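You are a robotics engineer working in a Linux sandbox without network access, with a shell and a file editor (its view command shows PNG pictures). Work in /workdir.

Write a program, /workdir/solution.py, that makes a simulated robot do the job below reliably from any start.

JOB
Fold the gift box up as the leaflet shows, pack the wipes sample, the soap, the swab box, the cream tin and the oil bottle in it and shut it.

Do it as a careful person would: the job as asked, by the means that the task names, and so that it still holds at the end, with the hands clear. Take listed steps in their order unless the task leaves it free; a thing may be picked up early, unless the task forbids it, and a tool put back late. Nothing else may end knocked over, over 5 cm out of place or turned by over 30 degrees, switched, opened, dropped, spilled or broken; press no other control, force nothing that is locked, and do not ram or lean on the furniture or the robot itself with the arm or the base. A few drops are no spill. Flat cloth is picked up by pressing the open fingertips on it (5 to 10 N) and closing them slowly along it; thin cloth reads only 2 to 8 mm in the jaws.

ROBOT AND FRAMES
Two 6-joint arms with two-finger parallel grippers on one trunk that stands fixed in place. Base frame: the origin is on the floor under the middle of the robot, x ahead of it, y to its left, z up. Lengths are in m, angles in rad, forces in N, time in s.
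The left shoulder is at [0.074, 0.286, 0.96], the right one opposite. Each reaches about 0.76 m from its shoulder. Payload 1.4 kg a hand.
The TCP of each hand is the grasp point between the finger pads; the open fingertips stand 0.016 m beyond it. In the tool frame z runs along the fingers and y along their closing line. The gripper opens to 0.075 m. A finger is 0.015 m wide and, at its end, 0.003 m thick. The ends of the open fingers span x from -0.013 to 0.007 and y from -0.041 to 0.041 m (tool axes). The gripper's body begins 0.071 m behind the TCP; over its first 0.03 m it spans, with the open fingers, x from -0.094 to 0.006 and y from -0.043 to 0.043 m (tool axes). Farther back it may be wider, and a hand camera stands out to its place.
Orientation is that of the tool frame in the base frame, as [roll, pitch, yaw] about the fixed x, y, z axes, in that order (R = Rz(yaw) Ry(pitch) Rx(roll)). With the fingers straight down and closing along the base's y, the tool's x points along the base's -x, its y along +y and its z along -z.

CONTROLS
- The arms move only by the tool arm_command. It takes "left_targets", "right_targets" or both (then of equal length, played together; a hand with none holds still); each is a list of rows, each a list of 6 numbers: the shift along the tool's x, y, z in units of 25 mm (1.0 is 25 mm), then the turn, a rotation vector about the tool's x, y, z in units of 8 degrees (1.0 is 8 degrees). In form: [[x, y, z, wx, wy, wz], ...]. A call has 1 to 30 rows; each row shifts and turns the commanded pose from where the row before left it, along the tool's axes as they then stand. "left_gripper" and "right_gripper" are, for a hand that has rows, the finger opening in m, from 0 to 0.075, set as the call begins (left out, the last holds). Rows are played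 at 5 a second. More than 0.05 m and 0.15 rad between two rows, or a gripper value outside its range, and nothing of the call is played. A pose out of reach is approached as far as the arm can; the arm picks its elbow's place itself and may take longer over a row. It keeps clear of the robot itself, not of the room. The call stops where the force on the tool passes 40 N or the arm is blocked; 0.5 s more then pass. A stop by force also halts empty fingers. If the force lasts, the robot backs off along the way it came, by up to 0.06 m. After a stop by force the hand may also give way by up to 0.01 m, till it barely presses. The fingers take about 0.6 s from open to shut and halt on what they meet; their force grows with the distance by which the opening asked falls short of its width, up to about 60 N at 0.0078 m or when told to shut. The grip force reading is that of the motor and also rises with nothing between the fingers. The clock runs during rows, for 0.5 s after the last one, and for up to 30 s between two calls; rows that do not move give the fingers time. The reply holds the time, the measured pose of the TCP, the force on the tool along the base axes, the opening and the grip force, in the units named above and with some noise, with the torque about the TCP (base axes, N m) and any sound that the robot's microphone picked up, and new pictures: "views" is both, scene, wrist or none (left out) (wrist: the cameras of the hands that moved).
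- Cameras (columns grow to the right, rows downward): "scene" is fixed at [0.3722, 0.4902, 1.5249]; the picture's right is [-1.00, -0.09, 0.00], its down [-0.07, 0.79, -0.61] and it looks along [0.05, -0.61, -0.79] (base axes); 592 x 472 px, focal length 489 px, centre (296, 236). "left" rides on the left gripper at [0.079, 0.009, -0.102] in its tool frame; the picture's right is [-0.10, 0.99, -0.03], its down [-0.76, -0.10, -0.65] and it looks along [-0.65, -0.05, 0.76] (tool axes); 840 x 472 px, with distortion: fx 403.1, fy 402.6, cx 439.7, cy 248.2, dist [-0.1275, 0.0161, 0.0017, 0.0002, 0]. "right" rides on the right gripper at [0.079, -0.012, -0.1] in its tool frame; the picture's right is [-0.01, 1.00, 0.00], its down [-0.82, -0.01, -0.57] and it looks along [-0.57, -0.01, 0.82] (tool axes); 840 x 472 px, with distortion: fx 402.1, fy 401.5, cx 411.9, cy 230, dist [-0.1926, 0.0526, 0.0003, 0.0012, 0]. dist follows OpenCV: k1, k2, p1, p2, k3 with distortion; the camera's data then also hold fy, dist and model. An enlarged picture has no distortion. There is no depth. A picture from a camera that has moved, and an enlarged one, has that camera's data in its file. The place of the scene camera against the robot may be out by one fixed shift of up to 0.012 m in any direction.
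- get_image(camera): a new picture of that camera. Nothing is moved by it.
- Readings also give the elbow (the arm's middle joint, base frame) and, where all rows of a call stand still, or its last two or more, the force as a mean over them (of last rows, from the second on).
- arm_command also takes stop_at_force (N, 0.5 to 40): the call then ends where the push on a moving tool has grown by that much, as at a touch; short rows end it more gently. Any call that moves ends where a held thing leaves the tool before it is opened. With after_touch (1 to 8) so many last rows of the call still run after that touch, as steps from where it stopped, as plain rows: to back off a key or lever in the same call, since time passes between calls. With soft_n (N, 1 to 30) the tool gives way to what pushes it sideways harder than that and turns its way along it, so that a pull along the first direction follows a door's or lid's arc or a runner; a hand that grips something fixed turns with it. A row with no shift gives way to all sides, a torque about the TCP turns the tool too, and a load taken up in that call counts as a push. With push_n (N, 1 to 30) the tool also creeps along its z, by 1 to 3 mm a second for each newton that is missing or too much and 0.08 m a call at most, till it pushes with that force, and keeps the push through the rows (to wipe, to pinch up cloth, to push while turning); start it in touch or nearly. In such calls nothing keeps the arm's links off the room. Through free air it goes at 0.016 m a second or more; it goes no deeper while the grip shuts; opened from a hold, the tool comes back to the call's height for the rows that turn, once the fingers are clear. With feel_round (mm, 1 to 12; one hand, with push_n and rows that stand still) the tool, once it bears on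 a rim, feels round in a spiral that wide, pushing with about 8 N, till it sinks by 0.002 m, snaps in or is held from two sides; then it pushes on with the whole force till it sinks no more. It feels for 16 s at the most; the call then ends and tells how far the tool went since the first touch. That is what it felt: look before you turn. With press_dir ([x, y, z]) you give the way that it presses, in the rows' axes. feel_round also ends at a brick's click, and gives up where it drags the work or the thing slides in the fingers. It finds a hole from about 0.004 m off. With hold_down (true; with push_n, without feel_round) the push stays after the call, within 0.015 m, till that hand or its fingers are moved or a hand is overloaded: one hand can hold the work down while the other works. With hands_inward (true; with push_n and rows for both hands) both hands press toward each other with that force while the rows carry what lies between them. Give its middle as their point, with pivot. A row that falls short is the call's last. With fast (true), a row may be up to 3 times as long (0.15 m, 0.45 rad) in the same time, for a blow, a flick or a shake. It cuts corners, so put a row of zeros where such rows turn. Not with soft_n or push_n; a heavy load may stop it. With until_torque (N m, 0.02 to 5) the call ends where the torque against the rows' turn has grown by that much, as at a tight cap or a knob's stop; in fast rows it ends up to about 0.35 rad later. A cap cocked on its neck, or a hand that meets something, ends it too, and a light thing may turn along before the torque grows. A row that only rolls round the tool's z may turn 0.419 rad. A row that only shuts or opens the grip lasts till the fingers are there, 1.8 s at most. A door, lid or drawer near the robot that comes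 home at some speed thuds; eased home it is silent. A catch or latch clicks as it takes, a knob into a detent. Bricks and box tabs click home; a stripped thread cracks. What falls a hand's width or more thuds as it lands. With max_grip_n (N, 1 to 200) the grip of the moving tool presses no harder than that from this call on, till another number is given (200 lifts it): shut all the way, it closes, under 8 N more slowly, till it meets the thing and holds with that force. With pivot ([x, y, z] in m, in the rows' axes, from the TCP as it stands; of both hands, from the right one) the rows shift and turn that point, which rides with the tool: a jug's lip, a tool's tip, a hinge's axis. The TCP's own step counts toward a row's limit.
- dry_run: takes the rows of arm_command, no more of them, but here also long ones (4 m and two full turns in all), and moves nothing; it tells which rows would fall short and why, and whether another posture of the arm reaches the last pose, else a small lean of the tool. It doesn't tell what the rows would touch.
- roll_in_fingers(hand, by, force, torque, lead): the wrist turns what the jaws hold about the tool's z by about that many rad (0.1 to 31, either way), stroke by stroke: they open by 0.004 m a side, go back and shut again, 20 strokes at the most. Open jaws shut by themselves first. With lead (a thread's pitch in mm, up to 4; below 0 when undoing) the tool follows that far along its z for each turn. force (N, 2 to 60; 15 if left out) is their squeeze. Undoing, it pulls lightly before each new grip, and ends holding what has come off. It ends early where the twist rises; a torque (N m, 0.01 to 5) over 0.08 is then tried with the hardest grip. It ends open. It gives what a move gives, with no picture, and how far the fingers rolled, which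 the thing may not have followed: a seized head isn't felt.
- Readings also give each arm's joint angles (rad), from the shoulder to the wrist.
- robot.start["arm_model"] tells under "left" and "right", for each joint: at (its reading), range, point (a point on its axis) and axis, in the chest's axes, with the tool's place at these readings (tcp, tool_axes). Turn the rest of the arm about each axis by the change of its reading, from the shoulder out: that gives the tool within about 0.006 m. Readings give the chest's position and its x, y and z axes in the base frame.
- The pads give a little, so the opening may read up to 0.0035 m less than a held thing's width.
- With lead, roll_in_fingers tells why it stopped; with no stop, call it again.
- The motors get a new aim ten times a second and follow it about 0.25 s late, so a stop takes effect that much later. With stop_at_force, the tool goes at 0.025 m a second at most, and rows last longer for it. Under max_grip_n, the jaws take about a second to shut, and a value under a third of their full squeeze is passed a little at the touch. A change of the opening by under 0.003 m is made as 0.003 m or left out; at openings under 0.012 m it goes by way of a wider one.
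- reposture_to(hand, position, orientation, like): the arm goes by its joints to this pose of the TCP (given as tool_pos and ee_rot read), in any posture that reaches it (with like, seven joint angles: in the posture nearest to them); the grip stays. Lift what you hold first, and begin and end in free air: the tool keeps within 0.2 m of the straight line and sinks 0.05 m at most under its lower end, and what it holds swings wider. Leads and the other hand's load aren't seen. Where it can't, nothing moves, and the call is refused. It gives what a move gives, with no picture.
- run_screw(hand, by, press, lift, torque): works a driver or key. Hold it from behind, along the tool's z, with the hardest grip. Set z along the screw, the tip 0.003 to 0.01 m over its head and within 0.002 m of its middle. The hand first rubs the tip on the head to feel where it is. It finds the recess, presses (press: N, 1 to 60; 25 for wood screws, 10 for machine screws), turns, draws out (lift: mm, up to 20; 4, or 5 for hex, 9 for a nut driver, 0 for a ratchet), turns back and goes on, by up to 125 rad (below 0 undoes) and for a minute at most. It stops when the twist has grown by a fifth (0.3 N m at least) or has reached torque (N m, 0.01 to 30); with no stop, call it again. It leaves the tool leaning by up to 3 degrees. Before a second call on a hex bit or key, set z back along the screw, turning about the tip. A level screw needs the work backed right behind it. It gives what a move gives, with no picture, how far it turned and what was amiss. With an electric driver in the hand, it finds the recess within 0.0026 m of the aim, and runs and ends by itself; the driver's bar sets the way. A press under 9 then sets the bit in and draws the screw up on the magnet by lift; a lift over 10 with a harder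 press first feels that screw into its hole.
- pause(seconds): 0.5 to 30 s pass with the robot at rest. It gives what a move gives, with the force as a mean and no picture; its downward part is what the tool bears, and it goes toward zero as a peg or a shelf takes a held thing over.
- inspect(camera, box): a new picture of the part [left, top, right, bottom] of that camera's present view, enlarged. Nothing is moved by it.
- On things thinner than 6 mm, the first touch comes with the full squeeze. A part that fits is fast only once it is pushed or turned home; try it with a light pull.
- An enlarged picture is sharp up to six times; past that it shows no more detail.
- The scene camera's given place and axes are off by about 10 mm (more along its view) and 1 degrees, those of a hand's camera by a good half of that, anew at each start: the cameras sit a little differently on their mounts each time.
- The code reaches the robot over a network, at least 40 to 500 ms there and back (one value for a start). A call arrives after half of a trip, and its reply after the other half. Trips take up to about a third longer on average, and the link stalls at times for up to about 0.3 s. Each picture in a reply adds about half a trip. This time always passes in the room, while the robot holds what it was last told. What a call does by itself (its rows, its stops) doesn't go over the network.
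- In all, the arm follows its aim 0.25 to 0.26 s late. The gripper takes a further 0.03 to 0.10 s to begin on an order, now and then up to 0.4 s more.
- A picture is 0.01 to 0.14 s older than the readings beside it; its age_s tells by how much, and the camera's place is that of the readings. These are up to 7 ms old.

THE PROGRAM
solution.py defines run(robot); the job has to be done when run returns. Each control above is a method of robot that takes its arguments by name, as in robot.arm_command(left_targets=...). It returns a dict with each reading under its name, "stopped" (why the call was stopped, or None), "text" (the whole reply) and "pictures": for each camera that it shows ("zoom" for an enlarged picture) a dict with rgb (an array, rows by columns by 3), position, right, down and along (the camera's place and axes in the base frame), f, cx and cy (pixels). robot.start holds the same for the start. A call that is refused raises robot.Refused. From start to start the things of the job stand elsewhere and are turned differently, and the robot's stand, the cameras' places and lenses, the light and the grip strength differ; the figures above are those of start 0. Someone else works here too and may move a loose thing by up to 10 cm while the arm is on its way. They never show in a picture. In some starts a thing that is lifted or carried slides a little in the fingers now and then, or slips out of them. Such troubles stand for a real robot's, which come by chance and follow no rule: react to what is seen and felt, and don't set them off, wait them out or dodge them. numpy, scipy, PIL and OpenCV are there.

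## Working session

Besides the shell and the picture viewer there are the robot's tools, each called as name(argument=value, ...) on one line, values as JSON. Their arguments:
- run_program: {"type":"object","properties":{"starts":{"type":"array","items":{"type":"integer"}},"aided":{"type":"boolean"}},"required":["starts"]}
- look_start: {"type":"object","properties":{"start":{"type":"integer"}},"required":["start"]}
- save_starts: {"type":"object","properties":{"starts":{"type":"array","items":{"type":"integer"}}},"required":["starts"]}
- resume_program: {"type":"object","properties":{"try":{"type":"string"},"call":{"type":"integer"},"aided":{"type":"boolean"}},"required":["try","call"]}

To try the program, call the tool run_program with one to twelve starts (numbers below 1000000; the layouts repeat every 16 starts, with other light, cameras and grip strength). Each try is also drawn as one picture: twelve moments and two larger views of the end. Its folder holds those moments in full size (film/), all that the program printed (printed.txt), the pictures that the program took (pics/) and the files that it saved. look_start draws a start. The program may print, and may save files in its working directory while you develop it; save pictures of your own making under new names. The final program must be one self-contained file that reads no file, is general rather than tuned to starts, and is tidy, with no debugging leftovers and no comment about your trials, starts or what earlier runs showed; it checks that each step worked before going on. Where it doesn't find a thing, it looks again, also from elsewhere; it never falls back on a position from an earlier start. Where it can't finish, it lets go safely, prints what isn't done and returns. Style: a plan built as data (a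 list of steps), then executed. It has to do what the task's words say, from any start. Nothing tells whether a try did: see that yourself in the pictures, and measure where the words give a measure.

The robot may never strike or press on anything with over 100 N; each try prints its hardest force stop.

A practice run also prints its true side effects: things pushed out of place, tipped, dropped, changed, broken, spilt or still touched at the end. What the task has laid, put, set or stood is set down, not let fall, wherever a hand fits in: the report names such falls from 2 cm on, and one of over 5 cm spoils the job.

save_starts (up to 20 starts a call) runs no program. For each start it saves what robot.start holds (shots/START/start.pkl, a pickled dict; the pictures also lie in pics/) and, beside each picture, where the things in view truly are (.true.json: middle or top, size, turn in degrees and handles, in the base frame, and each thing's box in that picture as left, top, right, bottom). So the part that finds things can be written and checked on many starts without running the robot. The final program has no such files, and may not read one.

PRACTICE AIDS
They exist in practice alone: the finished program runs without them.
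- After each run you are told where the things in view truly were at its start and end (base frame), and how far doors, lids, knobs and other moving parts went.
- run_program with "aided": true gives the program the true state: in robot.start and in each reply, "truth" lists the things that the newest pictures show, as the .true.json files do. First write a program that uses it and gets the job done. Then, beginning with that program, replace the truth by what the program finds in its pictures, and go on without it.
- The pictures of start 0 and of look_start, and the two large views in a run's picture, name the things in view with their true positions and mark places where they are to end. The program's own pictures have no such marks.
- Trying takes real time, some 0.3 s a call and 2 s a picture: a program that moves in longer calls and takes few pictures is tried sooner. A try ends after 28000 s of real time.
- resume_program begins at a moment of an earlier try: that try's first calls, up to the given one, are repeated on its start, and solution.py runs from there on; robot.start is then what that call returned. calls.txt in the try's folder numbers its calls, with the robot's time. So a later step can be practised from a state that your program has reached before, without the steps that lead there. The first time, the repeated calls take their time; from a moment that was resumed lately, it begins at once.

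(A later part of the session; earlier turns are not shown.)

```bash
cd /workdir; for r in runs/104_*; do echo == $r; grep "^T\|FAILED\|^S end\|lid shut" $r/out.txt | cut -c1-170; cat $r/printed.txt | tail -3 | cut -c1-200; done
```

```text
== runs/104_start144
T   trouble: the fingers do not hold what they should
S 719-734 swab box pack [465,-4,52]  FAILED
T   trouble: the swab box is not where it was
S 734-751 swab box pack [463,-6,52]  FAILED
S 822-868 lid shut [439,-22,41] bw=53 lid=51 flap=44 FAILED
S 889-925 lid shut [427,-24,41] flap=40 FAILED
S 925-957 lid shut [424,-22,41]  FAILED
S 957-1005 lid shut [472,-50,42] flap=45 FAILED
T   trouble: there is no room for it
S 1005-1011 lid shut [472,-48,42]  FAILED
T   trouble: there is no room for it
S 1011-1017 lid shut [471,-51,42]  FAILED
S 1017-1055 lid shut [501,-79,42] flap=35 rw=92 FAILED
T   trouble: there is no room for it
S 1055-1061 lid shut [501,-79,42]  FAILED
T   trouble: there is no room for it
S 1061-1067 lid shut [500,-78,42]  FAILED
T   trouble: there is no room for it
S 1067-1073 lid shut [502,-78,42]  FAILED
T   trouble: there is no room for it
S 1073-1079 lid shut [500,-77,42]  FAILED
T lost the step does not work
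S end ['lid'] clock 2471.7 real 3086 cpu 284 MB 300
== runs/104_start145
T   trouble: a pose is out of reach
S 923-969 lid shut [431,55,142] wt=56 bw=55 lid=48 flap=48 rbe=93 rw=103 FAILED
S 990-1021 lid shut [423,62,141] flap=40 FAILED
S 1021-1053 lid shut [429,63,139] bw=50 lid=53 flap=36 FAILED
S 1053-1088 lid shut [427,60,139] flap=31 FAILED
S 1088-1118 lid shut [427,61,139] wt=61 FAILED
S 1118-1148 lid shut [426,59,139] bw=51 lid=53 flap=29 FAILED
S 1148-1189 lid shut [427,58,139]  FAILED
S 1189-1222 lid shut [427,59,139] bw=53 lid=51 FAILED
S 1222-1258 lid shut [424,54,139]  FAILED
S 1258-1298 lid shut [423,53,139] wt=84 FAILED
S 1298-1332 lid shut [420,49,139] flap=26 FAILED
T lost the step does not work
S end ['lid'] clock 3396.4 real 4184 cpu 339 MB 302
== runs/104_start146
S 845-891 lid shut [345,88,-9] bw=51 lid=53 flap=45 FAILED
S 912-944 lid shut [346,76,-10] bw=88 lid=92 flap=70
S end [] clock 2392.5 real 2864 cpu 255 MB 305
== runs/104_start147
S 816-864 lid shut [416,6,-17] bw=52 lid=50 flap=45 lbe=91 rbe=89 FAILED
S 879-911 lid shut [401,-1,-16] fw=89 bw=92 lid=88 flap=90
S end [] clock 2309.2 real 2723 cpu 237 MB 298
== runs/104_start148
S 888-937 lid shut [394,135,155] bw=53 lid=50 flap=49 FAILED
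S 958-993 lid shut [399,159,155] bw=46 lid=58 flap=33 lbe=88 rw=89 FAILED
S 993-1024 lid shut [399,155,153] bw=51 lid=54 FAILED
S 1024-1056 lid shut [438,208,154] lw=95 FAILED
T   trouble: there is no room for it
S 1056-1062 lid shut [439,207,154]  FAILED
T   trouble: there is no room for it
S 1062-1068 lid shut [439,203,154]  FAILED
T   trouble: there is no room for it
S 1068-1074 lid shut [439,206,154]  FAILED
T   trouble: there is no room for it
S 1074-1080 lid shut [441,209,155]  FAILED
T   trouble: there is no room for it
S 1080-1086 lid shut [441,205,154] fw=89 FAILED
T   trouble: there is no room for it
S 1086-1092 lid shut [441,206,154] fw=92 FAILED
T   trouble: there is no room for it
S 1092-1098 lid shut [440,206,154] fw=89 FAILED
T lost the step does not work
S end ['lid'] clock 2528.4 real 3118 cpu 283 MB 304
== runs/104_start149
T   trouble: the fingers do not hold what they should
S 93-108 rs bend [382,336,-9]  FAILED
S 185-215 ls bend [416,263,53] lbe=9 FAILED
S 878-925 lid shut [339,135,-173] bw=77 lid=13 flap=84 lw=89 rbe=89 FAILED
S 925-957 lid shut [340,135,-173] bw=52 lid=35 flap=78 rw=91 FAILED
S 978-1016 lid shut [341,125,-173] flap=38 rw=97 FAILED
S 1016-1047 lid shut [344,126,-171] bw=87 lid=91 flap=87
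S end [] clock 2477.3 real 2987 cpu 249 MB 304
== runs/104_start150
S 652-687 bw push [368,269,-176] bw=36 FAILED
S 687-707 bw push [369,270,-177]  FAILED
S 886-934 lid shut [342,175,-155] bw=51 lid=53 flap=45 rw=98 FAILED
S 947-984 lid shut [348,158,-147] flap=37 rw=93 FAILED
S 984-1019 lid shut [340,162,-147] flap=29 lw=97 FAILED
S 1019-1052 lid shut [326,183,-143] bw=49 lid=58 flap=21 FAILED
S 1052-1108 lid shut [340,190,-151] bw=53 lid=54 flap=25 FAILED
S 1108-1139 lid shut [324,216,-147]  FAILED
S 1139-1185 lid shut [335,183,-150]  FAILED
S 1185-1217 lid shut [339,203,-154] lid=56 flap=23 FAILED
S 1217-1262 lid shut [349,192,-156]  FAILED
S 1262-1295 lid shut [342,219,-153] rw=94 FAILED
S 1295-1343 lid shut [343,204,-157] flap=35 rw=89 FAILED
T lost the step does not work
S end ['lid'] clock 3408.9 real 4136 cpu 350 MB 304
== runs/104_start151
S 845-894 lid shut [464,21,36] bw=55 lid=46 flap=55 FAILED
S 909-951 lid shut [465,4,34] lid=53 flap=39 FAILED
S 951-984 lid shut [495,-81,11] flap=77 rw=96 FAILED
S 984-1032 lid shut [497,-71,17] bw=88 lid=90 flap=87
S end [] clock 2465.3 real 2964 cpu 262 MB 302
```

```bash
cd /workdir && cat dev/step; grep -n "def roll_lid\|def flap_moment\|def tuck_flap\|def shut_lid\|def closings\|FLAP_TUCKED" src/*.py; sed -n '/^FLAP_TUCKED/,/^def slide_box/p' src/f_ops.py | head -150
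```

```text
#!/usr/bin/env python
"""step RUNGLOB REGEX [nlines] [max per run] [line regex]: the log before each matching S line"""
import sys,glob,re
n=int(sys.argv[3]) if len(sys.argv)>3 else 99; mx=int(sys.argv[4]) if len(sys.argv)>4 else 99
for f in sorted(glob.glob(f'/workdir/runs/{sys.argv[1]}/out.txt')):
    buf=[]; k=0
    for l in open(f):
        buf.append(re.sub(' +',' ',l.rstrip()))
        if l[0]=='S':
            if re.search(sys.argv[2],l) and k<mx: print(f.split('/')[3],*[b for b in buf[-n:] if len(sys.argv)<6 or re.search(sys.argv[5],b)],sep='\n'); k+=1
            buf=[]
src/f_ops.py:260:def shut_lid(angles, hand, spin, tilt):
src/f_ops.py:282:FLAP_TUCKED = 114
src/f_ops.py:285:def flap_moment(angles):
src/f_ops.py:286:    return float(np.clip(2.4 * (FLAP_TUCKED - angles['flap']), 90, 160))
src/f_ops.py:289:def tuck_flap(angles, hand, veer):
src/f_ops.py:297:    touch, bent, inside = key(61, np.clip(angles['flap'], 55, 75)).pose, key(61, FLAP_TUCKED), key(80, FLAP_TUCKED)
src/f_ops.py:304:        Move(hand, at(), [key(71, FLAP_TUCKED), inside], stride=5),
src/i_steps.py:97:def closings(angles):
FLAP_TUCKED = 114


def flap_moment(angles):
    return float(np.clip(2.4 * (FLAP_TUCKED - angles['flap']), 90, 160))


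def tuck_flap(angles, hand, veer):
    """Steadies the front wall while the lid comes over, then bends the flap and leads it down inside that wall.

    The fingers come straight down on the flap before they push inward, or they might land too near its crease to bend it.
    """
    def key(lid, flap):
        return push_on({**FLAT, 'back wall': 90, 'lid': lid, 'flap': flap}, 'flap', 25, leaning(veer - 90, 25, 90), flap_moment(angles))

    touch, bent, inside = key(61, np.clip(angles['flap'], 55, 75)).pose, key(61, FLAP_TUCKED), key(80, FLAP_TUCKED)
    above, low = at(z=14) @ touch, at(z=bent.pose[2, 3] + 2 - touch[2, 3]) @ touch
    return [
        *hold_down(hand, (0, -49, 52), leaning(veer - 90, 50, 90), 13),
        Move(hand, at(), [Key(above @ at(z=30)), Key(above), Key(above), Key(touch), Key(low, down(1))], exactly=True),
        Move(hand, at(), [bent], stride=6),
        Move(hand, at(), [bent], exactly=True),
        Move(hand, at(), [key(71, FLAP_TUCKED), inside], stride=5),
        Move(hand, at(), [Key(at(0, -14, 2) @ inside.pose), Key(at(0, -60, 70) @ inside.pose)])]


def latched(job):
    return job.driver.clicks > 1


def seat_tabs(hand, spin, tilt):
    """Presses on the inner edge of the front wall's top, and again beside that if the tabs have not clicked home."""
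    def key(rise, force=0, along=0):
        return Key(at(-6.5, along, 48 + rise) @ rx(-tilt) @ rz(spin), (-.12 * force, 0, -force))

    move = partial(Move, hand, crease('front wall'), stride=10)
    return [
        arrive(hand, crease('front wall'), key(25).pose, 0),
        move([key(10)] * 3, exactly=True),
        move([key(4), key(0), key(0, 3), key(0, 22)], wait=5),
        *(move([key(0, 3, last), key(12, 0, last), key(12, 0, along), key(4, 0, along), key(0, 3, along), key(0, 24, along)],
               wait=4, unless=latched) for last, along in ((0, 20), (20, -20))),
        move([key(0, 3), key(20), key(50)], stride=16)]


def tuck_front(angles, hand, spin, last_spin, tilt):
    """Rolls the front wall up and over the ears, pinches the inner wall to it and strokes the tabs into their slots.

    The wall must not be pushed past upright: it would turn the ears in, and they would prop the inner wall.
    The press on the inner wall is eased as soon as it yields, or the finger would strike the floor.
    """
    def key(inside, height, opening=10, lean=0, push=0, press=0):
        tip = (-inside, 0, height)
        return Key(at(*tip) @ ry(lean) @ at(opening / 2) @ rz(spin) @ rx(-tilt), (-push, 0, -press), point=tip)

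    def below(height):
        return lambda job: job.tips(hand)[2] < job.table + height

    def pinched(job):
        return job.driver.opening(hand) < 10

    def presses(fastest):
        return [move([key(36, 30, 40, 13, -2, press)], stride=3 if i else 20, wait=1.5 if i else 4, snaps=True,
                     unless=lambda job, i=i: below(19)(job) or i and job.sunk > fastest) for i, press in enumerate(np.arange(11, 22, 1.2))]

    move = partial(Move, hand, crease('front wall'), stride=8, loosely=True)
    wide = 45 if angles['wall top'] + angles['inner wall'] < 85 else 60
    raising = [key(26 - out, 71 - out / 5, wide, 46, 3 * ramp(45 - out, 40)) for out in (65, 55, 45, 35, 25, 15, 7, 0)]
    low, high = key(8, 4), key(8, 24)
    bite = [move([low], wait=5, unless=pinched),
            move([key(20, 4, 28, 1, 0, 4)] * 3, 28, unless=pinched),
            move([key(14, 4, 18, 1, 0, 2)] * 2 + [key(8, 4, press=-4)] * 4, 0, wait=2, unless=pinched)]
    stroke = [move([key(8, 12)] * 2 + [key(8, 24, press=-4)] * 2 + [high], 13, unless=latched),
              move([high] * 4, 0, unless=latched),
              move([high] * 2, 6.5, unless=latched),
              move([key(8, 24, press=12)] + [key(8, 14, press=25)] * 8 + [key(8, 14)], unless=latched)]
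    return [
        arrive(hand, crease('front wall'), key(-70, 90, wide, 46).pose, wide),
        move([key(-55, 58, wide, 46)] * 3, stride=20, exactly=True),
        move(raising),
        move([key(31, 64, 45, 37, 1.5, 1.5), key(36, 55, 45, 27, .5, 4)], 45, swing=4),
        move([key(38, 45, 45, 20, -1, 7), key(38, 37, 45, 16, -1, 11)], stride=4, wait=1, check=below(42)),
        move([key(36, 30, 40, 13, -2, 10)], 40, stride=3, snaps=True),
        *presses(1.6), *presses(2.5), *presses(99),
        move([key(28, 15, 35, 10, 0, 6)] * 3, 34, 50, check=below(19)),
        move([key(25, 13, 28, 8, 0, 5)] * 3, 27, 50),
        move([key(19, 11, 21, 5, 0, 4)] * 3, 18, 50, holds=(7, 29)),
        move([key(26, 11, 28, 4, 0, 4)] * 2 + [key(26, 4, 28, 2, 0, 5)] * 3, 28),
        move([key(16, 4, 18, 1, 0, 2)] * 2 + [low] * 4, 0, wait=1.5),
        *bite * 3,
        move([low], holds=(6, 12), locates=True),
        *stroke * 3,
        move([key(8, 14)] * 2 + [key(8, 62)], 18, stride=20),
        *seat_tabs(hand, last_spin, tilt * cos(spin))]


def slide_box(angles, wall, y, hand, spin, tilt, way):
```

```bash
cd /workdir && awk '/^S 822-868/{f=1} f{print} /^S 925-957/{exit}' runs/104_start144/out.txt | cut -c1-150
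```

```text
S 822-868 lid shut [439,-22,41] bw=53 lid=51 flap=44 FAILED
M slide right [439,-22,41] -> [419,-22,41] 3s
  way right [-121,-20,28] z [0,-4,9] y [0,-9,-4] q [27,32,19,44,25,-104]
  hover [-3.1 -0.4  0.4]
  874 1 r d[1,-1,3] 0deg F[0,0,0] o30.5 g0 bw=52 lid=51 lbe=90
  875 2 r d[0,-1,0] 0deg F[0,0,0] o2.4 g26 lw=85
  876 3 r d[3,-2,0] 1deg F[-1,0,-1] o2.4 g26 [420,-16,746,42,0]
  877 4 r d[-1,2,-3] 1deg F[1,-1,0] o30.5 g0
  look 883 2 0.79 UNSURE err [0,2,0] 
  look 889 4 0.77 UNSURE err [1,1,0] 
  way left [0,200,118] z [0,7,7] y [-10,0,0] q [-12,-14,70,-2,-26,-63]
  hover [-0.9 -1.9 -0.2]
  895 2 r d[-2,-2,-4] 1deg F[1,0,-15] o0.0 g46
  897 3 l d[0,3,-2] 1deg F[-1,-4,-4] o75.1 g0 bw=85 lid=68 lbe=94 rbe=95
  898 4 r d[0,1,-3] 1deg F[0,0,0] o0.0 g46 lid=70
  900 5 r d[-1,-1,1] 0deg F[0,1,-1] o0.0 g46 lid=72 flap=54 lbe=91 rbe=92
  901 6 l d[1,1,-3] 1deg F[1,-6,-3] o75.1 g0 flap=96 lbe=89 rbe=89
  901 6 r d[-1,3,-1] 1deg F[-1,7,-2] o0.0 g46
  906 7 r d[1,2,2] 1deg F[1,5,-2] o0.0 g46 flap=87
  907 8 l d[2,0,11] 1deg F[0,-13,-12] o74.5 g0 bw=91 flap=90 [419,-14,746,41,0]
  907 8 r d[11,-2,24] 4deg F[1,6,-3] o0.0 g46
  908 9 l d[2,-2,-2] 1deg F[0,-1,-4] o75.1 g0 bw=89 lid=84 flap=46 rw=95 [422,-18,746,42,0]
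  908 9 r d[1,-9,-3] 1deg F[1,-1,-1] o0.0 g46
  912 10 l d[2,0,0] 1deg F[0,-1,-14] o75.1 g0 bw=91 lid=86 flap=21
  913 11 l d[-2,3,-4] 1deg F[1,-2,0] o75.1 g0 bw=74 lid=60 flap=39 lw=87
  look 919 2 0.79 UNSURE err [1,4,0] bw=-21
  look 925 4 0.77  err [2,2,0] bw=-22
S 889-925 lid shut [427,-24,41] flap=40 FAILED
  way left [0,199,118] z [0,7,7] y [-10,0,0] q [-12,-13,69,-2,-26,-63]
  hover [-4.7 -2.3 -1.3]
  931 2 r d[-3,-2,-4] 1deg F[1,0,-14] o0.0 g43 bw=52 lid=51
  933 3 l d[0,2,-2] 0deg F[-1,-4,-4] o75.1 g0 bw=84 lid=69 lbe=91 rbe=91
  934 4 r d[0,2,-3] 1deg F[-1,0,1] o0.0 g43
  937 5 r d[0,-1,-1] 0deg F[0,1,-1] o0.0 g43 lid=73 flap=53 lbe=89 rbe=89
  938 6 l d[-1,3,-4] 1deg F[1,-6,-2] o75.1 g0 flap=87 [419,-15,746,42,0]
  938 6 r d[0,3,-3] 0deg F[-1,8,-1] o0.0 g43
  943 7 r d[0,2,2] 1deg F[1,5,-2] o0.0 g43 flap=72
  944 8 l d[1,1,-3] 1deg F[0,-4,-3] o75.1 g0 bw=87 lid=88 flap=34
  944 8 r d[2,12,20] 4deg F[1,3,-3] o0.0 g44
  945 9 l d[4,1,-4] 1deg F[-1,-1,-5] o75.1 g0 bw=90 lid=86 flap=35 [422,-16,746,41,0]
  945 9 r d[2,-5,1] 0deg F[2,-1,0] o0.0 g43
  949 10 l d[2,3,0] 0deg F[0,-1,-14] o75.1 g0 lid=87 flap=16
  950 11 l d[-1,4,-4] 1deg F[-1,0,1] o75.1 g0 bw=76 lid=60 flap=34
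  look 957 2 0.78  err [0,2,0] bw=-22 flap=5
S 925-957 lid shut [424,-22,41]  FAILED
```

```bash
cd /workdir && sed -n 1,75p src/f_ops.py; sed -n 236,284p src/f_ops.py; sed -n 60,215p src/i_steps.py
```

```text
# ---------------------------------------------------------------- knacks
# A knack is a list of moves in the box's frame. `spin` (0 or 180) tells which way round the hand is.

@dataclass
class Key:
    """A pose of the hand and the load that it exerts; the force acts at `point`, else between the fingertips."""
    pose: np.ndarray
    force: tuple = (0, 0, 0)
    moment: tuple = (0, 0, 0)
    point: tuple = None

    def placed(self, frame):
        lever = np.zeros(3) if self.point is None else self.point - self.pose[:3, 3]
        return Key(frame @ self.pose, frame[:3, :3] @ self.force, frame[:3, :3] @ (self.moment + np.cross(lever, self.force)))


@dataclass
class Move:
    """Keys for one call, left out where `unless` says so. Afterward the opening lies within `holds` and `check` is met.

    The move may `arrive` from afar, end `exactly` in free air, hold `loosely`, end early where the card `snaps` over,
    or end in a grip that `locates` the box.
    """
    hand: str
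    frame: np.ndarray
    keys: list
    opening: float = None
    squeeze: float = 200
    stride: float = 20
    swing: float = 5.7
    wait: float = 0
    holds: tuple = None
    loosely: bool = False
    exactly: bool = False
    snaps: bool = False
    locates: bool = False
    arrive: bool = False
    unless: callable = None
    check: callable = None
    together: 'Move' = None

    def __post_init__(self):
        self.keys, self.frame = [key.placed(self.frame) for key in self.keys], at()


def down(force):
    return 0, 0, -force


def inward(moment):
    """The moment that folds a panel, in the frame of its crease."""
    return 0, -moment, 0


def ramp(value, full):
    return float(np.clip(value / full, 0, 1))


def arrive(hand, frame, pose, opening):
    return Move(hand, frame, [Key(pose)], opening, arrive=True)


def reach_in(hand, pose, opening, start=52, exactly=False):
    """Moves that bring the hand to a pose along its fingers, slowly at the end."""
    keys = [Key(at(z=z)) for z in (38, 28, 20, 13, 7, 3, 0) + (0, 0, 0) * exactly]
    return [arrive(hand, pose, at(z=start), opening), Move(hand, pose, keys, exactly=exactly)]


def along_crease(name, x, y):
    """Where along a panel's crease this point of the flat blank lies."""
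    return carry(FROM_CREASE[name], [[x, y, 0]])[0, 1]


def breadth(name, angles=FLAT):
    """How far a panel reaches from its crease, with all that is in line with it."""
    cloud = SHUT_FINGERS @ (face[:3, :3].T @ stance[:3, :3]).T + [reach, 0, 0]
    cloud = cloud[(cloud[:, 0] > 0) & (cloud[:, 0] < breadth(name, angles))]
    touch = cloud[cloud[:, 2].argmax()]
    tip, point = carry(face, [[reach, 0, -HALF_BOARD - touch[2]], [*touch[:2], -HALF_BOARD]])
    pose = at(*tip) @ stance @ at(z=max(0, 9 - tip[2]) / stance[2, 2])
    return Key(pose, face[:3, 2] * moment / max(touch[0], .8 * reach), point=point)


def push_up(angles, name, hand, spin, veer, goal, reach, moment, wait):
    """Gets shut fingers under a wall and pushes it up, while the floor is held down."""
    heading = PANELS[name].heading + veer

    def key(angle, share):
        return push_on({**angles, name: angle}, name, reach, leaning(heading, 45, spin), moment * share * resistance(angle - angles[name]))

    keys = [key(angle, 1) for angle in np.linspace(np.clip(angles[name] - 8, 8, 60), goal, 20)]
    entry = at(*rz(heading)[:3, 0] * 55) @ keys[0].pose
    back = [key(goal * (1 - .6 * ease), max(0, 1 - 1.3 * ease)) for ease in (.2, .4, .6, .8, 1)]
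    return [
        arrive(hand, at(), at(z=60) @ entry, 0),
        Move(hand, at(), [Key(at(z=6) @ entry), *keys], wait=wait),
        Move(hand, at(), back + [Key(at(*crease(name)[:2, 0] * out, rise) @ back[-1].pose) for out, rise in ((15, 0), (50, 40))])]


def shut_lid(angles, hand, spin, tilt):
    """One finger pushes the lid over; the other gets behind the back wall and backs the box while the flap is tucked."""
    def key(wall, lid, moment=0, lean=45, backing=0, rise=0):
        face = crease('lid', {**FLAT, 'back wall': wall}) @ ry(-lid)
        tip = carry(face, [[66, 0, -HALF_BOARD - rise]])[0]
        return Key(at(*tip) @ leaning(90, lean, 0) @ at(38.5) @ rz(spin) @ rx(-tilt), face[:3, 2] * moment / 66 - [0, backing, 0], point=tip)

    start, backing = angles['back wall'], flap_moment(angles) / 27
    entry = key(start - 14, angles['lid'])
    move = partial(Move, hand, at(), stride=8)
    return [
        arrive(hand, at(), at(0, 70, 50) @ entry.pose, 75),
        move([entry] + [key(start + (90 - start) * share, angles['lid'] + 6 * share, 110 * share) for share in (0, .33, .67, 1)]
             + [key(90, lid, moment, backing=.7) for lid, moment in ((20, 300), (35, 270), (50, 240)) if lid > angles['lid'] + 10]
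             + [key(90, 61, 200, 38)], wait=3),
        move([key(90, 61, 180, 38, backing)]),
        move([key(90, 71, 250, 33, backing), key(90, 81, 400, 27, backing)], stride=5, wait=.6),
        move([key(90, 83, 400, 26)]),
        move([key(90, 90, 450, 18), key(90, 90, 900, 15)], wait=20),
        move([key(90, 90, 200, 15), key(90, 90, 0, 12, rise=10), key(90, 90, 0, 12, rise=80)], stride=20)]


FLAP_TUCKED = 114


    return Fold(wall + "'s crease", 'press it home', ways(partial(clamp_over, goal=133, moment=220, press=3, wait=22),
                                                          [wall], HANDS, SPINS, (0, 15, 35), WIDE_TILTS, moved=wall), {wall: 80}, {wall: 73})


def ear_step(ear):
    return Fold(ear, 'turn it in', ways(twist_ear, [ear], HANDS, SPINS, moved=ear), {ear: 93}, {ear: 82})


def front_steps():
    wall, top, inner, ears = 'front wall', 'wall top', 'inner wall', ('left front ear', 'right front ear')
    holds = floor_holds(24, 90, 38)
    locked = dict.fromkeys((wall, top, inner, 'left side', 'right side', *ears), 89)
    return [
        Fold(wall, 'start its fold', ways(tip_box, ears, HANDS, SPINS, [48], rests=(wall, top, inner), lifts='floor'), {wall: 24}, {wall: 14}),
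        Fold(wall, 'push it up', ways(partial(push_up, goal=91, reach=78, moment=250, wait=20),
                                      [wall], HANDS, ALL_SPINS, VEERS, holds=holds, moved=wall, lifts=wall), {wall: 50}, {wall: 38}),
        Fold(wall, 'bend its top over', ways(partial(clamp_over, goal=136, moment=370, press=14, wait=16, depth=2, squeeze=36, exactly=True),
                                             [top], HANDS, SPINS, [38], TILTS, moved=wall, lifts=wall), {wall: 44, top: 53}, {top: 41}),
        Fold(wall, 'tuck the inner wall in', ways(tuck_front, HANDS, SPINS, (90, 270), TILTS, holds=holds, moved=wall, lifts=wall),
             locked, {wall: 80, top: 50, inner: 50}, latched)]


def lid_step(part):
    return Fold(part, 'start the fold of the back wall, which lifts the lid off the table',
                ways(tip_box, ('left back ear', 'right back ear'), HANDS, SPINS, [45], rests=('lid',), lifts='floor'),
                {'back wall': 18}, {'back wall': 10})


def wing_steps(wing):
    return [
        lid_step(wing),
        Fold(wing, 'start its fold', ways(partial(clamp_over, goal=108, moment=220, press=1, wait=3, depth=5, exactly=True),
                                          [wing], HANDS, SPINS, [40], WIDE_TILTS, moved='back wall'), {wing: 58}, {wing: 40}),
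        Fold(wing, 'crease it', ways(partial(sweep_over, goal=165, wait=18),
                                     [wing], HANDS, SPINS, TILTS, moved='back wall', rests=('lid',), lifts='floor'), {wing: 98}, {wing: 88})]


def closings(angles):
    holds = variants(partial(tuck_flap, angles), HANDS, WIDE_TILTS)
    return ways(shut_lid, HANDS, SPINS, TILTS, holds=holds, moved='back wall', lifts='floor', turns='whhwhhbhbb')(angles)


def order_of_sides(job):
    """The handier side comes first, unless the other one points away from the robot: a flat blank cannot be turned."""
    left, right = (job.drag_needed(side_steps(side)[0].ways(FLAT)) for side in HANDS)
    return HANDS if left + 700 * cos(job.place[2]) ** 3 < right else HANDS[::-1]


def make_plan(far, near):
    """The steps in the leaflet's order. Those for one part follow each other, and each makes the earlier ones needless."""
    back = 'back wall'
    return [
        *side_steps(far), *side_steps(near),
        *(crease_step(side + ' side') for side in (near, far)),
        *(ear_step(f'{side} {end} ear') for side in (far, near) for end in ('back', 'front')),
        *front_steps(),
        lid_step('flap'),
        Fold('flap', 'fold it in', ways(partial(clamp_over, goal=128, moment=340, press=3.5, wait=5),
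                                        ['flap'], HANDS, SPINS, [35], TILTS, moved=back), {'flap': 63}, {'flap': 52}),
        *wing_steps(near + ' wing'), *wing_steps(far + ' wing'),
        Fold(back, 'push it up', ways(partial(push_up, goal=98, reach=135, moment=330, wait=15),
                                      [back], HANDS, ALL_SPINS, VEERS, holds=floor_holds(-10, -90, 30), moved=back, lifts=back), {back: 47}, {back: 36}),
        *(Pack(name, what) for what in ('pack it', 'put it back in its slot') for name in GIFTS),
        Fold('lid', 'shut it with the wings and the flap inside', closings, {back: 88, 'lid': 95, 'flap': 86},
             {back: 82, 'lid': 85, 'flap': 45, 'left wing': 65, 'right wing': 65})]


def pending(job, steps):
    """The step of one part that is next, or None once the last has worked."""
    return next(iter(steps[max((i + 1 for i, step in enumerate(steps) if step.done(job)), default=0):]), None)


def execute(job, plan):
    """Works through the plan, looking after each step whether it has worked, and strikes out the parts that are done."""
    while plan:
        steps = list(takewhile(lambda step: step.part == plan[0].part, plan))
        for _ in range(8 + 3 * len(steps)):
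            step = pending(job, steps)
            if step:
                print(f'{step.part}: {step.what}')
                job.attempt(step)
        if pending(job, steps):
            raise Lost('the step does not work')
        del plan[:len(steps)]


def run(robot):
    job, plan = Planner(robot), make_plan(*HANDS)
    try:
        job.persist(job.survey)
        plan = make_plan(*order_of_sides(job))
        execute(job, plan)
        print('The box is folded, packed and shut.')
    except Exception as reason:
        job.let_go()
        print(f'Giving up: {reason}. Not done: {", ".join(dict.fromkeys(step.part for step in plan))}.')
    with suppress(Lost):
        job.persist(job.park)
```

```bash
cd /workdir && cat src/c_box.py
```

```text
# ---------------------------------------------------------------- the box
# The box's frame lies on the table under the middle of its floor, with x to the box's right and y
# toward the lid. A panel's outline is given as it lies in the flat blank.

HALF_BOARD = 1.5


@dataclass
class Panel:
    parent: str
    hinge: tuple
    heading: float
    outline: np.ndarray


def mirrored(half):
    return np.array(half + [(-x, y) for x, y in reversed(half)], float)


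def make_panels():
    panels = {
        'floor': Panel(None, (0, 0), 0, mirrored([(121.5, -64), (121.5, 64)])),
        'front wall': Panel('floor', (0, -64), -90, mirrored([(123, -109.1), (123, -64)])),
        'wall top': Panel('front wall', (0, -109.1), -90, mirrored([(118.5, -115.9), (118.8, -109.1)])),
        'inner wall': Panel('wall top', (0, -115.9), -90, mirrored([(115.9, -157.6), (118.5, -115.9)])),
        'back wall': Panel('floor', (0, 64), 90, mirrored([(121.6, 64), (121.6, 109.2)])),
        'lid': Panel('back wall', (0, 109.2), 90, mirrored([(117.8, 109.2), (117.8, 227.2)])),
        'flap': Panel('lid', (0, 227.2), 90, mirrored([(112.4, 227.2), (100.7, 263.2)])),
    }
    for side, sign in (('left', -1), ('right', 1)):
        for name, parent, (x, y), heading, outline in (
                ('side', 'floor', (121.5, 0), 90 - 90 * sign,
                 [(121.5, -60.7), (166.6, -60.7), (166.6, 60.7), (121.5, 60.7)]),
                ('front ear', side + ' side', (144.8, -60.7), -90,
                 [(124.9, -60.7), (124.9, -118.3), (154.7, -118.3), (164.7, -98.3), (164.7, -60.7)]),
                ('back ear', side + ' side', (144.8, 60.7), 90,
                 [(124.9, 60.7), (164.8, 60.7), (164.8, 92.4), (155.2, 112.3), (124.9, 112.3)]),
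                ('wing', 'lid', (117, 181), 90 - 90 * sign,
                 [(117.8, 114.9), (124.9, 116.5), (132.1, 121.4), (142.7, 133.7), (154.1, 156), (154.1, 205.8),
                  (117.8, 220.2)])):
            panels[f'{side} {name}'] = Panel(parent, (sign * x, y), heading, (np.array(outline) * [sign, 1])[::sign])
    return panels


PANELS = make_panels()
FLAT = {name: 0. for name in PANELS if name != 'floor'}
BLANK = mirrored([
    (49.5, -157.6), (51.4, -160.4), (82.8, -160.4), (84.4, -157.6), (115.9, -157.6), (118.5, -118.3), (154.7, -118.3),
    (164.7, -98.3), (164.7, -60.7), (166.6, -60.7), (166.6, 60.7), (164.8, 60.7), (164.8, 92.4), (155.2, 112.3),
    (118, 112.3), (117.8, 114.9), (124.9, 116.5), (132.1, 121.4), (142.7, 133.7), (154.1, 156), (154.1, 205.8),
    (117.8, 220.2), (117.8, 227.2), (112.4, 227.2), (100.7, 263.2)])
FLAT_CREASE = {name: at(*panel.hinge) @ rz(panel.heading) for name, panel in PANELS.items()}
FROM_CREASE = {name: inv(pose) for name, pose in FLAT_CREASE.items()}


def panel_frames(angles):
    """For each panel, the pose that takes its flat outline to the middle of the folded board."""
    frames = {'floor': at(z=HALF_BOARD)}
    for name in FLAT:
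        frames[name] = frames[PANELS[name].parent] @ FLAT_CREASE[name] @ ry(-angles[name]) @ FROM_CREASE[name]
    return frames


def crease(name, angles=FLAT):
    """The frame on the middle of a panel's crease: x out along its parent, z to the inside.

    The panel folds by ry(-angle), and a hand leans outward by ry(lean).
    """
    return panel_frames(angles)[PANELS[name].parent] @ FLAT_CREASE[name]


def along_edges(outline, spacing, margin):
    """Points on an outline, and its outward normals there."""
    points, normals = [], []
    for start, end in zip(outline, np.roll(outline, -1, 0)):
        length = norm(end - start)
        if length > 2.5 * margin:
            dx, dy = (end - start) / length
            for run in np.linspace(margin, length - margin, int(length / spacing) + 2):
                points.append([start[0] + dx * run, start[1] + dy * run, 0])
                normals.append([dy, -dx, 0])
    return np.array(points), np.array(normals)


def bounds(outline):
    """For each edge of a convex outline, the row that gives with (x, y, 1) how far a point lies outside it."""
    edges = np.roll(outline, -1, 0) - outline
    normals = np.c_[edges[:, 1], -edges[:, 0]] / norm(edges)[:, None]
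    return np.c_[normals, -(outline * normals).sum(1)]


def spread_over(outline, spacing):
    grid = np.array(list(product(range(-170, 170, spacing), range(-160, 270, spacing), [0])))
    return np.r_[along_edges(outline, spacing, .1)[0], grid[((grid + [0, 0, 1]) @ bounds(outline).T < -4).all(1)]]


PANEL_CORNERS = np.array([[(*panel.outline[min(i, len(panel.outline) - 1)], 0) for i in range(7)] for panel in PANELS.values()])
PANEL_POINTS = {name: spread_over(panel.outline, 14) for name, panel in PANELS.items()}


def box_points(angles, names=PANELS):
    frames = panel_frames(angles)
    return np.concatenate([carry(frames[name], PANEL_POINTS[name]) for name in names])


def placed_panels(box, angles):
    """The frames of all panels, stacked along the third last axis."""
    return np.stack([box @ frame for frame in panel_frames(angles).values()], -3)


def behind_panels(eye, points, frames):
    """Which of the points the panels, placed by their frames, hide from the eye."""
    corners, normals = carry(frames, PANEL_CORNERS) - eye, frames[:, None, :3, 2]
    heights = (normals * corners[:, :1]).sum(-1, keepdims=True)
    sides = np.cross(np.roll(corners, -1, 1), corners)
    planes = np.float32(np.concatenate([sides, -normals], 1) * np.sign(heights))
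    outside = (planes.reshape(-1, 3) @ np.float32(points - eye).T).reshape(*planes.shape[:2], len(points))
    outside[:, -1] += np.abs(heights[:, 0]) + .2
    return outside.max(1).min(0) <= 0


def hangs_on(name, root):
    return name is not None and (name == root or hangs_on(PANELS[name].parent, root))
```

```bash
cd /workdir && cat dev/calls.py; sed -n 226,242p src/f_ops.py; python dev/calls.py 104_start144 895 913 flap lid 2>&1 | cut -c1-220
```

```text
import sys; sys.path.insert(0,'/workdir/dev')
from harness import *
run,a,b=sys.argv[1],int(sys.argv[2]),int(sys.argv[3]); w=ck(run,None,Dev); T=dict(w.truth0); names=sys.argv[4].split(',')
for e in load(run):
    for t in e['r'].get('truth') or []: T[t['name']]=dict(t,_n=e['n'])
    if a<=e['n']<=b and e['name']=='arm_command':
        h='left' if 'left_targets' in e['kw'] else 'right'; r=e['r']; B=at(z=w.table)@w.fix@true_place(T); H=inv(B)@w.arms[h].true_pose(read_pose(r,h)); o=r[h+'_opening']*500
        print(e['n'],h[0],*map(I,carry(H,[[-o,0,0],[o,0,0]])),'F'+I(-B[:3,:3].T@r[h+'_ft_force']),f"g{r[h+'_grip_force']:.0f}",*[f"{SH[k]}={T[v]['now']}"+'?'*(T[v]['_n']<e['n']) for k,v in TRUE.items() if SH[k] in names],I(place_of(B)),T['gift box']['tilt'])
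        Move(hand, hinge, [Key(grip)] * 2 + [Key(grip @ at(z=55))], opening=22)]


SHUT_FINGERS = np.array([(side * np.interp(z, FINGER_HEIGHTS, FINGER_THICKNESS), 6 - share * finger_width(z), z)
                         for z in range(0, 70, 2) for side in (-1, 1) for share in np.linspace(0, 1, 7)])


def push_on(angles, name, reach, stance, moment):
    """The key at which the shut fingers fold a panel by its outer face, their tips that far from its crease."""
    face = crease(name, angles) @ ry(-angles[name])
    cloud = SHUT_FINGERS @ (face[:3, :3].T @ stance[:3, :3]).T + [reach, 0, 0]
    cloud = cloud[(cloud[:, 0] > 0) & (cloud[:, 0] < breadth(name, angles))]
    touch = cloud[cloud[:, 2].argmax()]
    tip, point = carry(face, [[reach, 0, -HALF_BOARD - touch[2]], [*touch[:2], -HALF_BOARD]])
    pose = at(*tip) @ stance @ at(z=max(0, 9 - tip[2]) / stance[2, 2])
    return Key(pose, face[:3, 2] * moment / max(touch[0], .8 * reach), point=point)

895 r [-3,-52,48] [-3,-52,48] F[1,0,-15] g46 flap=45.7? [422,-22,41] 0
896 l [-1,11,77] [-2,70,31] F[0,-3,-3] g0 flap=45.5 [423,-22,40] 0
897 l [-1,11,77] [-2,70,31] F[-1,-4,-4] g0 flap=45.5 [423,-22,40] 0
898 r [-29,-98,97] [-29,-98,97] F[0,0,0] g46 flap=45.3 [423,-22,40] 0
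899 r [-2,-64,83] [-2,-64,83] F[-2,1,-1] g46 flap=53.1 [423,-22,40] 0
900 r [-2,-63,82] [-2,-63,82] F[0,-1,-1] g46 flap=53.7 [423,-22,40] 0
901 l [1,6,76] [-1,66,31] F[1,-6,-3] g0 flap=95.9 [421,-21,40] 0
902 r [-1,-47,78] [-1,-47,78] F[0,7,-2] g46 flap=95.9 [421,-21,40] 0
903 r [-1,-48,79] [-1,-48,79] F[1,6,-1] g46 flap=95.2 [421,-21,40] 0
904 r [1,-48,82] [1,-48,82] F[1,6,0] g46 flap=87.9 [421,-21,40] 0
905 r [0,-48,82] [0,-48,82] F[1,5,-1] g46 flap=87.5 [421,-21,40] 0
906 r [1,-49,82] [1,-49,82] F[0,7,-2] g46 flap=87.1 [421,-21,40] 0
907 l [1,-3,69] [0,63,35] F[-1,-11,-11] g0 flap=89.7 [421,-20,40] 0
908 l [1,0,54] [1,67,21] F[0,-1,-4] g0 flap=46.0 [424,-24,41] 0
909 l [1,1,49] [1,73,28] F[0,0,-13] g0 flap=24.0 [424,-24,41] 0
910 l [1,1,49] [1,73,28] F[0,-2,-13] g0 flap=22.4 [424,-24,41] 0
911 l [1,1,48] [1,73,28] F[0,-1,-14] g0 flap=21.5 [424,-24,41] 0
912 l [1,1,48] [1,73,28] F[1,-1,-14] g0 flap=21.2 [424,-24,41] 0
913 l [-1,5,124] [-2,79,109] F[1,-2,0] g0 flap=38.7 [424,-25,41] 0
```

```bash
cd /workdir && cat src/b_arm.py
```

```text
# ---------------------------------------------------------------- arms
# The hand's frame has its origin between the fingertips, z up the fingers, x along their closing
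# line and y toward the camera.

TOOL_TO_HAND = at(z=16) @ rx(180) @ rz(-90)
WRIST_TO_HAND = at(166.3, 0, -44) @ ry(90) @ TOOL_TO_HAND
LINKS = [(at(), 2), (at(20), 1), (at(z=264), 1), (at(245, 0, 60), 1), (at(74), 2), (at(), 0)]
SHOULDER = {'left': at(60, 300, 960), 'right': at(60, -300, 960)}
JOINT_RANGE = np.array([[-148, -88, -68, -88, -88, -118], [148, 118, 85, 88, 88, 118]])
JOINT_STIFFNESS = np.radians([70e3, 70e3, 65e3, 12e3, 10.5e3, 10e3])
HAND_BALLS = np.array([[-36, -3, 7], [36, -3, 7], [-44, -6, 60], [44, -6, 60], [-22, -61, 80], [22, -61, 80],
                       [0, 0, 6], [0, -20, 41], [0, -44, 81], [0, -44, 116], [0, -44, 156], [0, 87, 127], [0, 40, 124]])
WRIST_BALLS = np.array([[74, 0, 0], [100, 0, -45], [70, 0, 50], [45, 0, 5]])
BALL_RADII = np.array([14, 14, 24, 24, 52, 52] + [14, 27, 50, 47, 35, 21, 15] + [40, 30, 48, 54] + [55, 49, 44, 44] + [45, 45, 45, 55])
OF_HAND, OF_FOREARM, OF_UPPER_ARM, BUT_FINGERS = slice(0, 16), slice(15, 21), slice(21, 25), slice(6, 25)
TRUNK = np.array([156, 440, 852])


def arm_frames(hand, joints):
    """The frame after each joint, then that of the hand."""
    frames = [SHOULDER[hand]]
    for i, (link, axis) in enumerate(LINKS):
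        frames.append(frames[-1] @ link @ turn(axis, joints[..., i]))
    return frames[1:] + [frames[-1] @ WRIST_TO_HAND]


def hand_pose(hand, joints):
    return arm_frames(hand, joints)[-1]


def joints_for(hand, pose):
    """Inverse kinematics. For a pose out of reach the elbow is given past its stretched angle."""
    wrist = inv(SHOULDER[hand]) @ pose @ inv(WRIST_TO_HAND)
    swing = atan2(wrist[..., 1, 3], wrist[..., 0, 3])
    wrist = rz(-swing) @ wrist
    pitch = wrap(atan2(-wrist[..., 2, 0], wrist[..., 0, 0]) - 90) + 90
    yaw = np.degrees(np.arcsin(np.clip(wrist[..., 1, 0], -1, 1)))
    roll = atan2(-wrist[..., 1, 2], wrist[..., 1, 1])
    out, up = wrist[..., 0, 3] - 20 - 74 * cos(pitch), wrist[..., 2, 3] + 74 * sin(pitch)
    forearm = np.hypot(245, 60)
    stretch = (out ** 2 + up ** 2 - 264 ** 2 - forearm ** 2) / (2 * 264 * forearm)
    bend = np.degrees(np.arccos(np.clip(stretch, -1, 1))) - 100 * np.maximum(stretch - 1, 0)
    shoulder = atan2(out, up) - atan2(forearm * sin(bend), 264 + forearm * cos(bend))
    elbow = bend - atan2(245, 60)
    return np.stack([swing, shoulder, elbow, pitch - shoulder - elbow, yaw, roll], -1)


def joint_room(joints):
    """Degrees left to the nearest joint stop, or to a nearly stretched elbow."""
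    to_stop = np.minimum(joints - JOINT_RANGE[0], JOINT_RANGE[1] - joints).min(-1)
    return np.minimum(to_stop, (joints[..., 2] + 62) / 2)


def strained(hand, joints, force, moment):
    """The aims at which the soft joints, standing at these angles, exert this load at the fingertips."""
    frames = arm_frames(hand, joints)
    torques = [(frame[..., :3, axis] * (moment + np.cross(frames[-1][..., :3, 3] - frame[..., :3, 3], force))).sum(-1)
               for frame, (_, axis) in zip(frames, LINKS)]
    return joints + np.stack(torques, -1) / JOINT_STIFFNESS


def arm_balls(hand, joints):
    """Middles of the balls that enclose the hand, the forearm and the upper arm."""
    frames = arm_frames(hand, joints)
    forearm = carry(frames[2], [[245 * share, 0, 60 * min(1, 4 * share)] for share in (1, .75, .5, .25)])
    upper_arm = carry(frames[1], [[0, 0, z] for z in (264, 176, 88, 0)])
    return np.concatenate([carry(frames[-1], HAND_BALLS), carry(frames[3], WRIST_BALLS), forearm, upper_arm], -2)


def arms_apart(balls, others, own=BUT_FINGERS, theirs=BUT_FINGERS):
    gaps = norm(balls[..., own, None, :] - others[..., None, theirs, :]) - BALL_RADII[own, None] - BALL_RADII[theirs]
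    return gaps.min((-1, -2))


def trunk_room(balls):
    """The least gap between the hand and the trunk, the mast behind the shoulders or its own arm."""
    hand = balls[..., OF_HAND, :]
    beyond = np.stack([hand[..., 0], np.abs(hand[..., 1]), hand[..., 2]], -1) - TRUNK
    to_trunk = norm(np.maximum(beyond, 0)) + np.minimum(beyond.max(-1), 0)
    gaps = np.minimum(to_trunk, hand[..., 0] - 10) - BALL_RADII[OF_HAND]
    return np.minimum(gaps.min(-1), arms_apart(balls, balls, OF_HAND, OF_UPPER_ARM))


class Arm:
    """Tells how an arm truly stands for a reading, and what to command for a true pose."""

    ERROR_SPREAD = np.array([1, 1, 1, 3, 3, 1] + [6, 6, 6, .4, .4, .4] + [5, 5, 5, .7, .7, .7])

    def __init__(self, hand):
        self.hand = hand
        self.errors = np.zeros(18)

    def mount(self):
        return SHOULDER[self.hand] @ from_vector(self.errors[6:12]) @ inv(SHOULDER[self.hand])

    def true_pose(self, read):
        return self.mount() @ hand_pose(self.hand, joints_for(self.hand, read) + self.errors[:6])

    def true_camera(self, read, camera):
        return self.true_pose(read) @ inv(read) @ camera @ from_vector(self.errors[12:])

    def joints(self, pose):
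        return joints_for(self.hand, inv(self.mount()) @ pose) - self.errors[:6]

    def command(self, pose, force, moment):
        """The pose to command so that the soft arm comes to this pose, exerting this load."""
        joints = strained(self.hand, self.joints(pose), force, moment)
        return hand_pose(self.hand, np.clip(joints, *(JOINT_RANGE * .995)))


def read_pose(reply, hand):
    tool = at(*np.multiply(reply[hand + '_tool_pos'], 1000))
    tool[:3, :3] = Rotation.from_euler('xyz', reply[hand + '_ee_rot']).as_matrix()
    return tool @ TOOL_TO_HAND


def grip_of(hand, opening, squeeze=200):
    return {} if opening is None else {hand + '_gripper': min(opening, 75) / 1000, 'max_grip_n': squeeze}


class Driver:
    """Sends paths to the robot and keeps track of what it was last told."""

    def __init__(self, robot):
        self.robot = robot
        self.reply = robot.start
        self.commanded = {hand: self.read(hand) for hand in HANDS}
        self.clicks = self.stops_in_a_row = 0

    def read(self, hand):
        return read_pose(self.reply, hand)

    def opening(self, hand):
        return self.reply[hand + '_opening'] * 1000

    def joints(self, hand):
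        return joints_for(hand, self.commanded[hand])

    def rows_through(self, hand, poses, stride=40, swing=8):
        """The path through the poses, cut into rows of at most that shift and turn."""
        rows, last = [], self.commanded[hand]
        for pose in poses:
            step = to_vector(inv(last) @ pose)
            count = int(max(norm(step[:3]) / stride, norm(step[3:]) / swing)) + 1
            rows += [blend(last, pose, (i + 1) / count) for i in range(count)]
            last = pose
        return rows

    def send(self, paths, grip):
        """Plays the rows in one call, and tells why it was stopped, if it was."""
        targets = {}
        for hand, rows in paths.items():
            tools = np.array([self.commanded[hand], *rows]) @ inv(TOOL_TO_HAND)
            targets[hand + '_targets'] = (to_vector(inv(tools[:-1]) @ tools[1:]) / [25, 25, 25, 8, 8, 8]).tolist()
        try:
            self.reply = self.robot.arm_command(**targets, **grip)
        except self.robot.Refused as refusal:
            raise Mishap(f'a move was refused ({refusal})') from None
        self.clicks += str(self.reply.get('heard')).count('click')
        self.commanded.update({hand: rows[-1] for hand, rows in paths.items()})
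        if any('out of reach' in key for key in self.reply):
            self.stay(paths)
            raise OutOfReach('a pose is out of reach')
        return self.reply['stopped'] or 'an arm has gone slack' * any(map(self.slack, HANDS))

    def play(self, paths, wait=0, loosely=False, snaps=False, **grip):
        """Plays the rows of one hand or of both, and waits at the last.

        After a stop that is allowed, both hands take up their loads again; one whose hold keeps slipping stays where it is.
        """
        count = max(map(len, paths.values()))
        paths = {hand: [rows[i * len(rows) // count] for i in range(count)] + rows[-1:] * round(5 * wait) for hand, rows in paths.items()}
        stop = self.send({hand: rows[:30] for hand, rows in paths.items()}, grip)
        self.stops_in_a_row = self.stops_in_a_row + 1 if stop else 0
        if stop:
            rest = {hand: [self.commanded[hand]] for hand in HANDS}
            self.stay(HANDS)
            slip = re.search(r'row (\d+).*left the tool', stop)
            if not (snaps or slip and loosely) or self.stops_in_a_row > 10:
                raise Mishap(f'a move ended early ({stop})')
            for hand, rows in paths.items():
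                stays = snaps or self.stops_in_a_row > 3 and hand + ' hand' in stop
                rest[hand] = [self.commanded[hand]] if stays else rows[max(int(slip[1]), 1) - 1:]
            self.play({hand: self.rows_through(hand, rows, 20) for hand, rows in rest.items()}, loosely=True, **grip)
        elif count + round(5 * wait) > 30:
            self.play({hand: rows[30:] for hand, rows in paths.items()}, 0, loosely, snaps)

    def stay(self, hands):
        self.commanded.update({hand: self.read(hand) for hand in hands})
        for hand in hands:
            self.anchor(hand)

    def anchor(self, hand):
        """Sends the commanded pose in full: rows are only steps from it, and any stop shifts it by an untold amount."""
        tool = self.commanded[hand] @ inv(TOOL_TO_HAND)
        with suppress(self.robot.Refused):
            self.reply = {**self.reply, **self.robot.reposture_to(
                hand=hand, position=(tool[:3, 3] / 1000).tolist(), like=self.reply[hand + '_joint angles'],
                orientation=Rotation.from_matrix(tool[:3, :3]).as_euler('xyz').tolist())}

    def slack(self, hand):
        """Whether the hand is farther from its commanded pose than its load explains, as after a stop between calls."""
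        return norm((self.commanded[hand] - self.read(hand))[:3, 3]) > 50 + 9 * norm(np.array(self.reply[hand + '_ft_force']))
```

```bash
cd /workdir && dev/step '094_*' 'lid shut' 16 1 ' (3|4|5|6|7|8|9) [lr] ' | cut -c1-110 | sed 's/ o[0-9.]* g[0-9]*//; s/ [0-9]deg//; s/ [lr]be=[0-9]*//g; s/ [lr]w=[0-9]*//g'
```

```text
094_start120
 993 3 l d[-2,2,0] F[1,-4,-4] bw=91 lid=60
 994 4 r d[-3,0,-4] F[0,-1,1]
 995 5 r d[0,1,4] F[-1,1,0]
 996 6 l d[-5,-7,0] F[0,-7,-3] bw=84 lid=70 flap=97 [360,73,749,-9,0]
 996 6 r d[-1,-2,9] F[-1,9,-4]
 1001 7 r d[1,0,3] F[-1,10,-5] lid=72 flap=107 [362,76,749,-8,0]
 1002 8 l d[-4,1,1] F[2,-9,-9] bw=86 lid=85 flap=104 [363,82,749,-7,0]
 1002 8 r d[2,3,11] F[-1,11,-8]
 1003 9 l d[-5,2,-7] F[0,0,-3] lid=93 flap=86
 1003 9 r d[-2,9,-13] F[0,-1,1]
094_start121
 1119 3 r d[0,1,1] F[0,-2,-2] bw=91 lid=59
 1120 4 l d[1,3,-1] F[1,1,2]
 1121 5 l d[-2,-1,4] F[0,0,0]
 1122 6 r d[-1,-1,1] F[-1,-4,-3] bw=88 lid=64 flap=112
 1122 6 l d[2,6,1] F[-1,6,-2]
 1127 7 l d[2,3,0] F[-2,4,-1] flap=106
 1128 8 r d[-1,-2,5] F[0,-7,-7] bw=91 lid=75 flap=108
 1128 8 l d[-2,1,10] F[-2,3,-2]
 1129 9 r d[-1,0,-7] F[-1,0,-4] bw=87 lid=91 flap=88 [428,122,735,153,0]
 1129 9 l d[-4,-14,-7] F[-2,-1,1]
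094_start122
 872 3 l d[-2,1,1] F[0,-2,-3] bw=91 lid=59
 873 4 r d[0,1,-1] F[2,-1,-2]
 874 5 r d[2,0,4] F[0,0,0]
 875 6 l d[-2,-2,1] F[1,-7,-1] bw=84 lid=69 flap=103
 875 6 r d[2,2,6] F[0,7,-1]
 880 7 r d[-1,1,-1] F[0,6,-1] flap=108
 881 8 l d[-2,-5,8] F[1,-6,-7] bw=90 lid=73 flap=131
 881 8 r d[-3,9,6] F[1,3,0]
 882 9 l d[-1,3,-8] F[0,1,-3] bw=87 lid=93 flap=86 [410,-49,740,15,0]
 882 9 r d[-3,-3,-10] F[1,0,1]
094_start123
 880 3 r d[-1,-1,1] F[1,1,0] [344,66,734,-11,0]
 881 4 r d[-1,1,-2] F[-2,-3,1]
094_start124
 825 3 l d[-3,0,1] F[0,-2,-3] bw=91 lid=59
 826 4 r d[0,-1,-5] F[1,-1,0] flap=61
 827 5 r d[1,1,3] F[0,0,0]
 828 6 l d[-5,-5,1] F[0,-8,-4] bw=86 lid=67 flap=104 [350,119,743,-7,0]
 828 6 r d[0,0,5] F[1,9,-2]
 833 7 r d[0,3,2] F[0,8,-4] bw=84 lid=70 flap=112
 834 8 l d[-4,-5,4] F[1,-9,-9] bw=86 lid=81 flap=122
 834 8 r d[0,5,7] F[1,8,-4]
 835 9 l d[-6,-3,-3] F[1,0,-3] lid=89 flap=90 [349,110,743,-8,0]
 835 9 r d[0,1,-11] F[-1,0,1]
094_start125
 925 3 r d[5,-1,-1] F[-1,-1,-3] bw=91 lid=60
 926 4 l d[1,1,-1] F[0,0,0] flap=59
 927 5 l d[-1,1,3] F[0,1,-1]
 928 6 r d[6,-3,-2] F[-1,-7,-4] bw=84 lid=71 flap=100
 928 6 l d[-1,1,4] F[1,9,-2]
 930 7 l d[0,0,-1] F[0,8,-2] flap=105
 931 8 r d[7,-4,2] F[-1,-8,-7] bw=86 lid=83 flap=124
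 931 8 l d[0,4,8] F[-1,9,-6]
 932 9 r d[9,-4,-12] F[1,2,-3] bw=87 lid=95 flap=84 [354,180,738,-156,0]
 932 9 l d[3,1,-4] F[0,0,1]
094_start126
 922 3 l d[-2,0,0] F[0,-4,-5] bw=91 lid=58
 923 4 r d[-4,-2,-4] F[1,0,1]
 924 5 r d[2,1,4] F[0,1,0] lid=59
 925 6 l d[-2,-4,-2] F[0,-6,-3] bw=84 lid=70 flap=99 [323,95,747,-5,0]
 925 6 r d[1,-1,7] F[-1,7,-3]
 930 7 r d[1,2,1] F[0,8,-4] flap=113
 931 8 l d[-2,-3,4] F[1,-9,-9] bw=86 lid=81 flap=121 [323,97,747,-5,0]
 931 8 r d[0,5,7] F[1,8,-3]
 932 9 l d[-1,-2,-4] F[1,0,-2] lid=89 flap=90 [323,89,747,-5,0]
 932 9 r d[-3,4,-12] F[-1,-2,1]
094_start127
 1043 3 l d[-4,6,0] F[1,-5,-5] bw=91 lid=60
 1044 4 r d[-2,-1,-2] F[0,-1,-1] flap=55 [346,-61,740,-23,0]
 1045 5 r d[1,-1,3] F[1,0,-1]
 1046 6 l d[-6,-7,-2] F[-1,-6,-3] bw=84 lid=72 flap=101 [344,-64,740,-22,0]
 1046 6 r d[0,-3,4] F[-1,10,-4]
 1050 7 r d[0,-1,1] F[-1,11,-5] lid=74 flap=108 [345,-62,741,-22,1]
 1051 8 l d[-5,2,2] F[2,-9,-10] bw=86 lid=85 [349,-55,740,-20,0]
 1051 8 r d[2,5,11] F[-1,13,-11]
 1052 9 l d[-7,-1,-8] F[1,1,-4] lid=95 flap=85 [344,-60,740,-21,0]
 1052 9 r d[-4,6,-8] F[1,-1,1]
```

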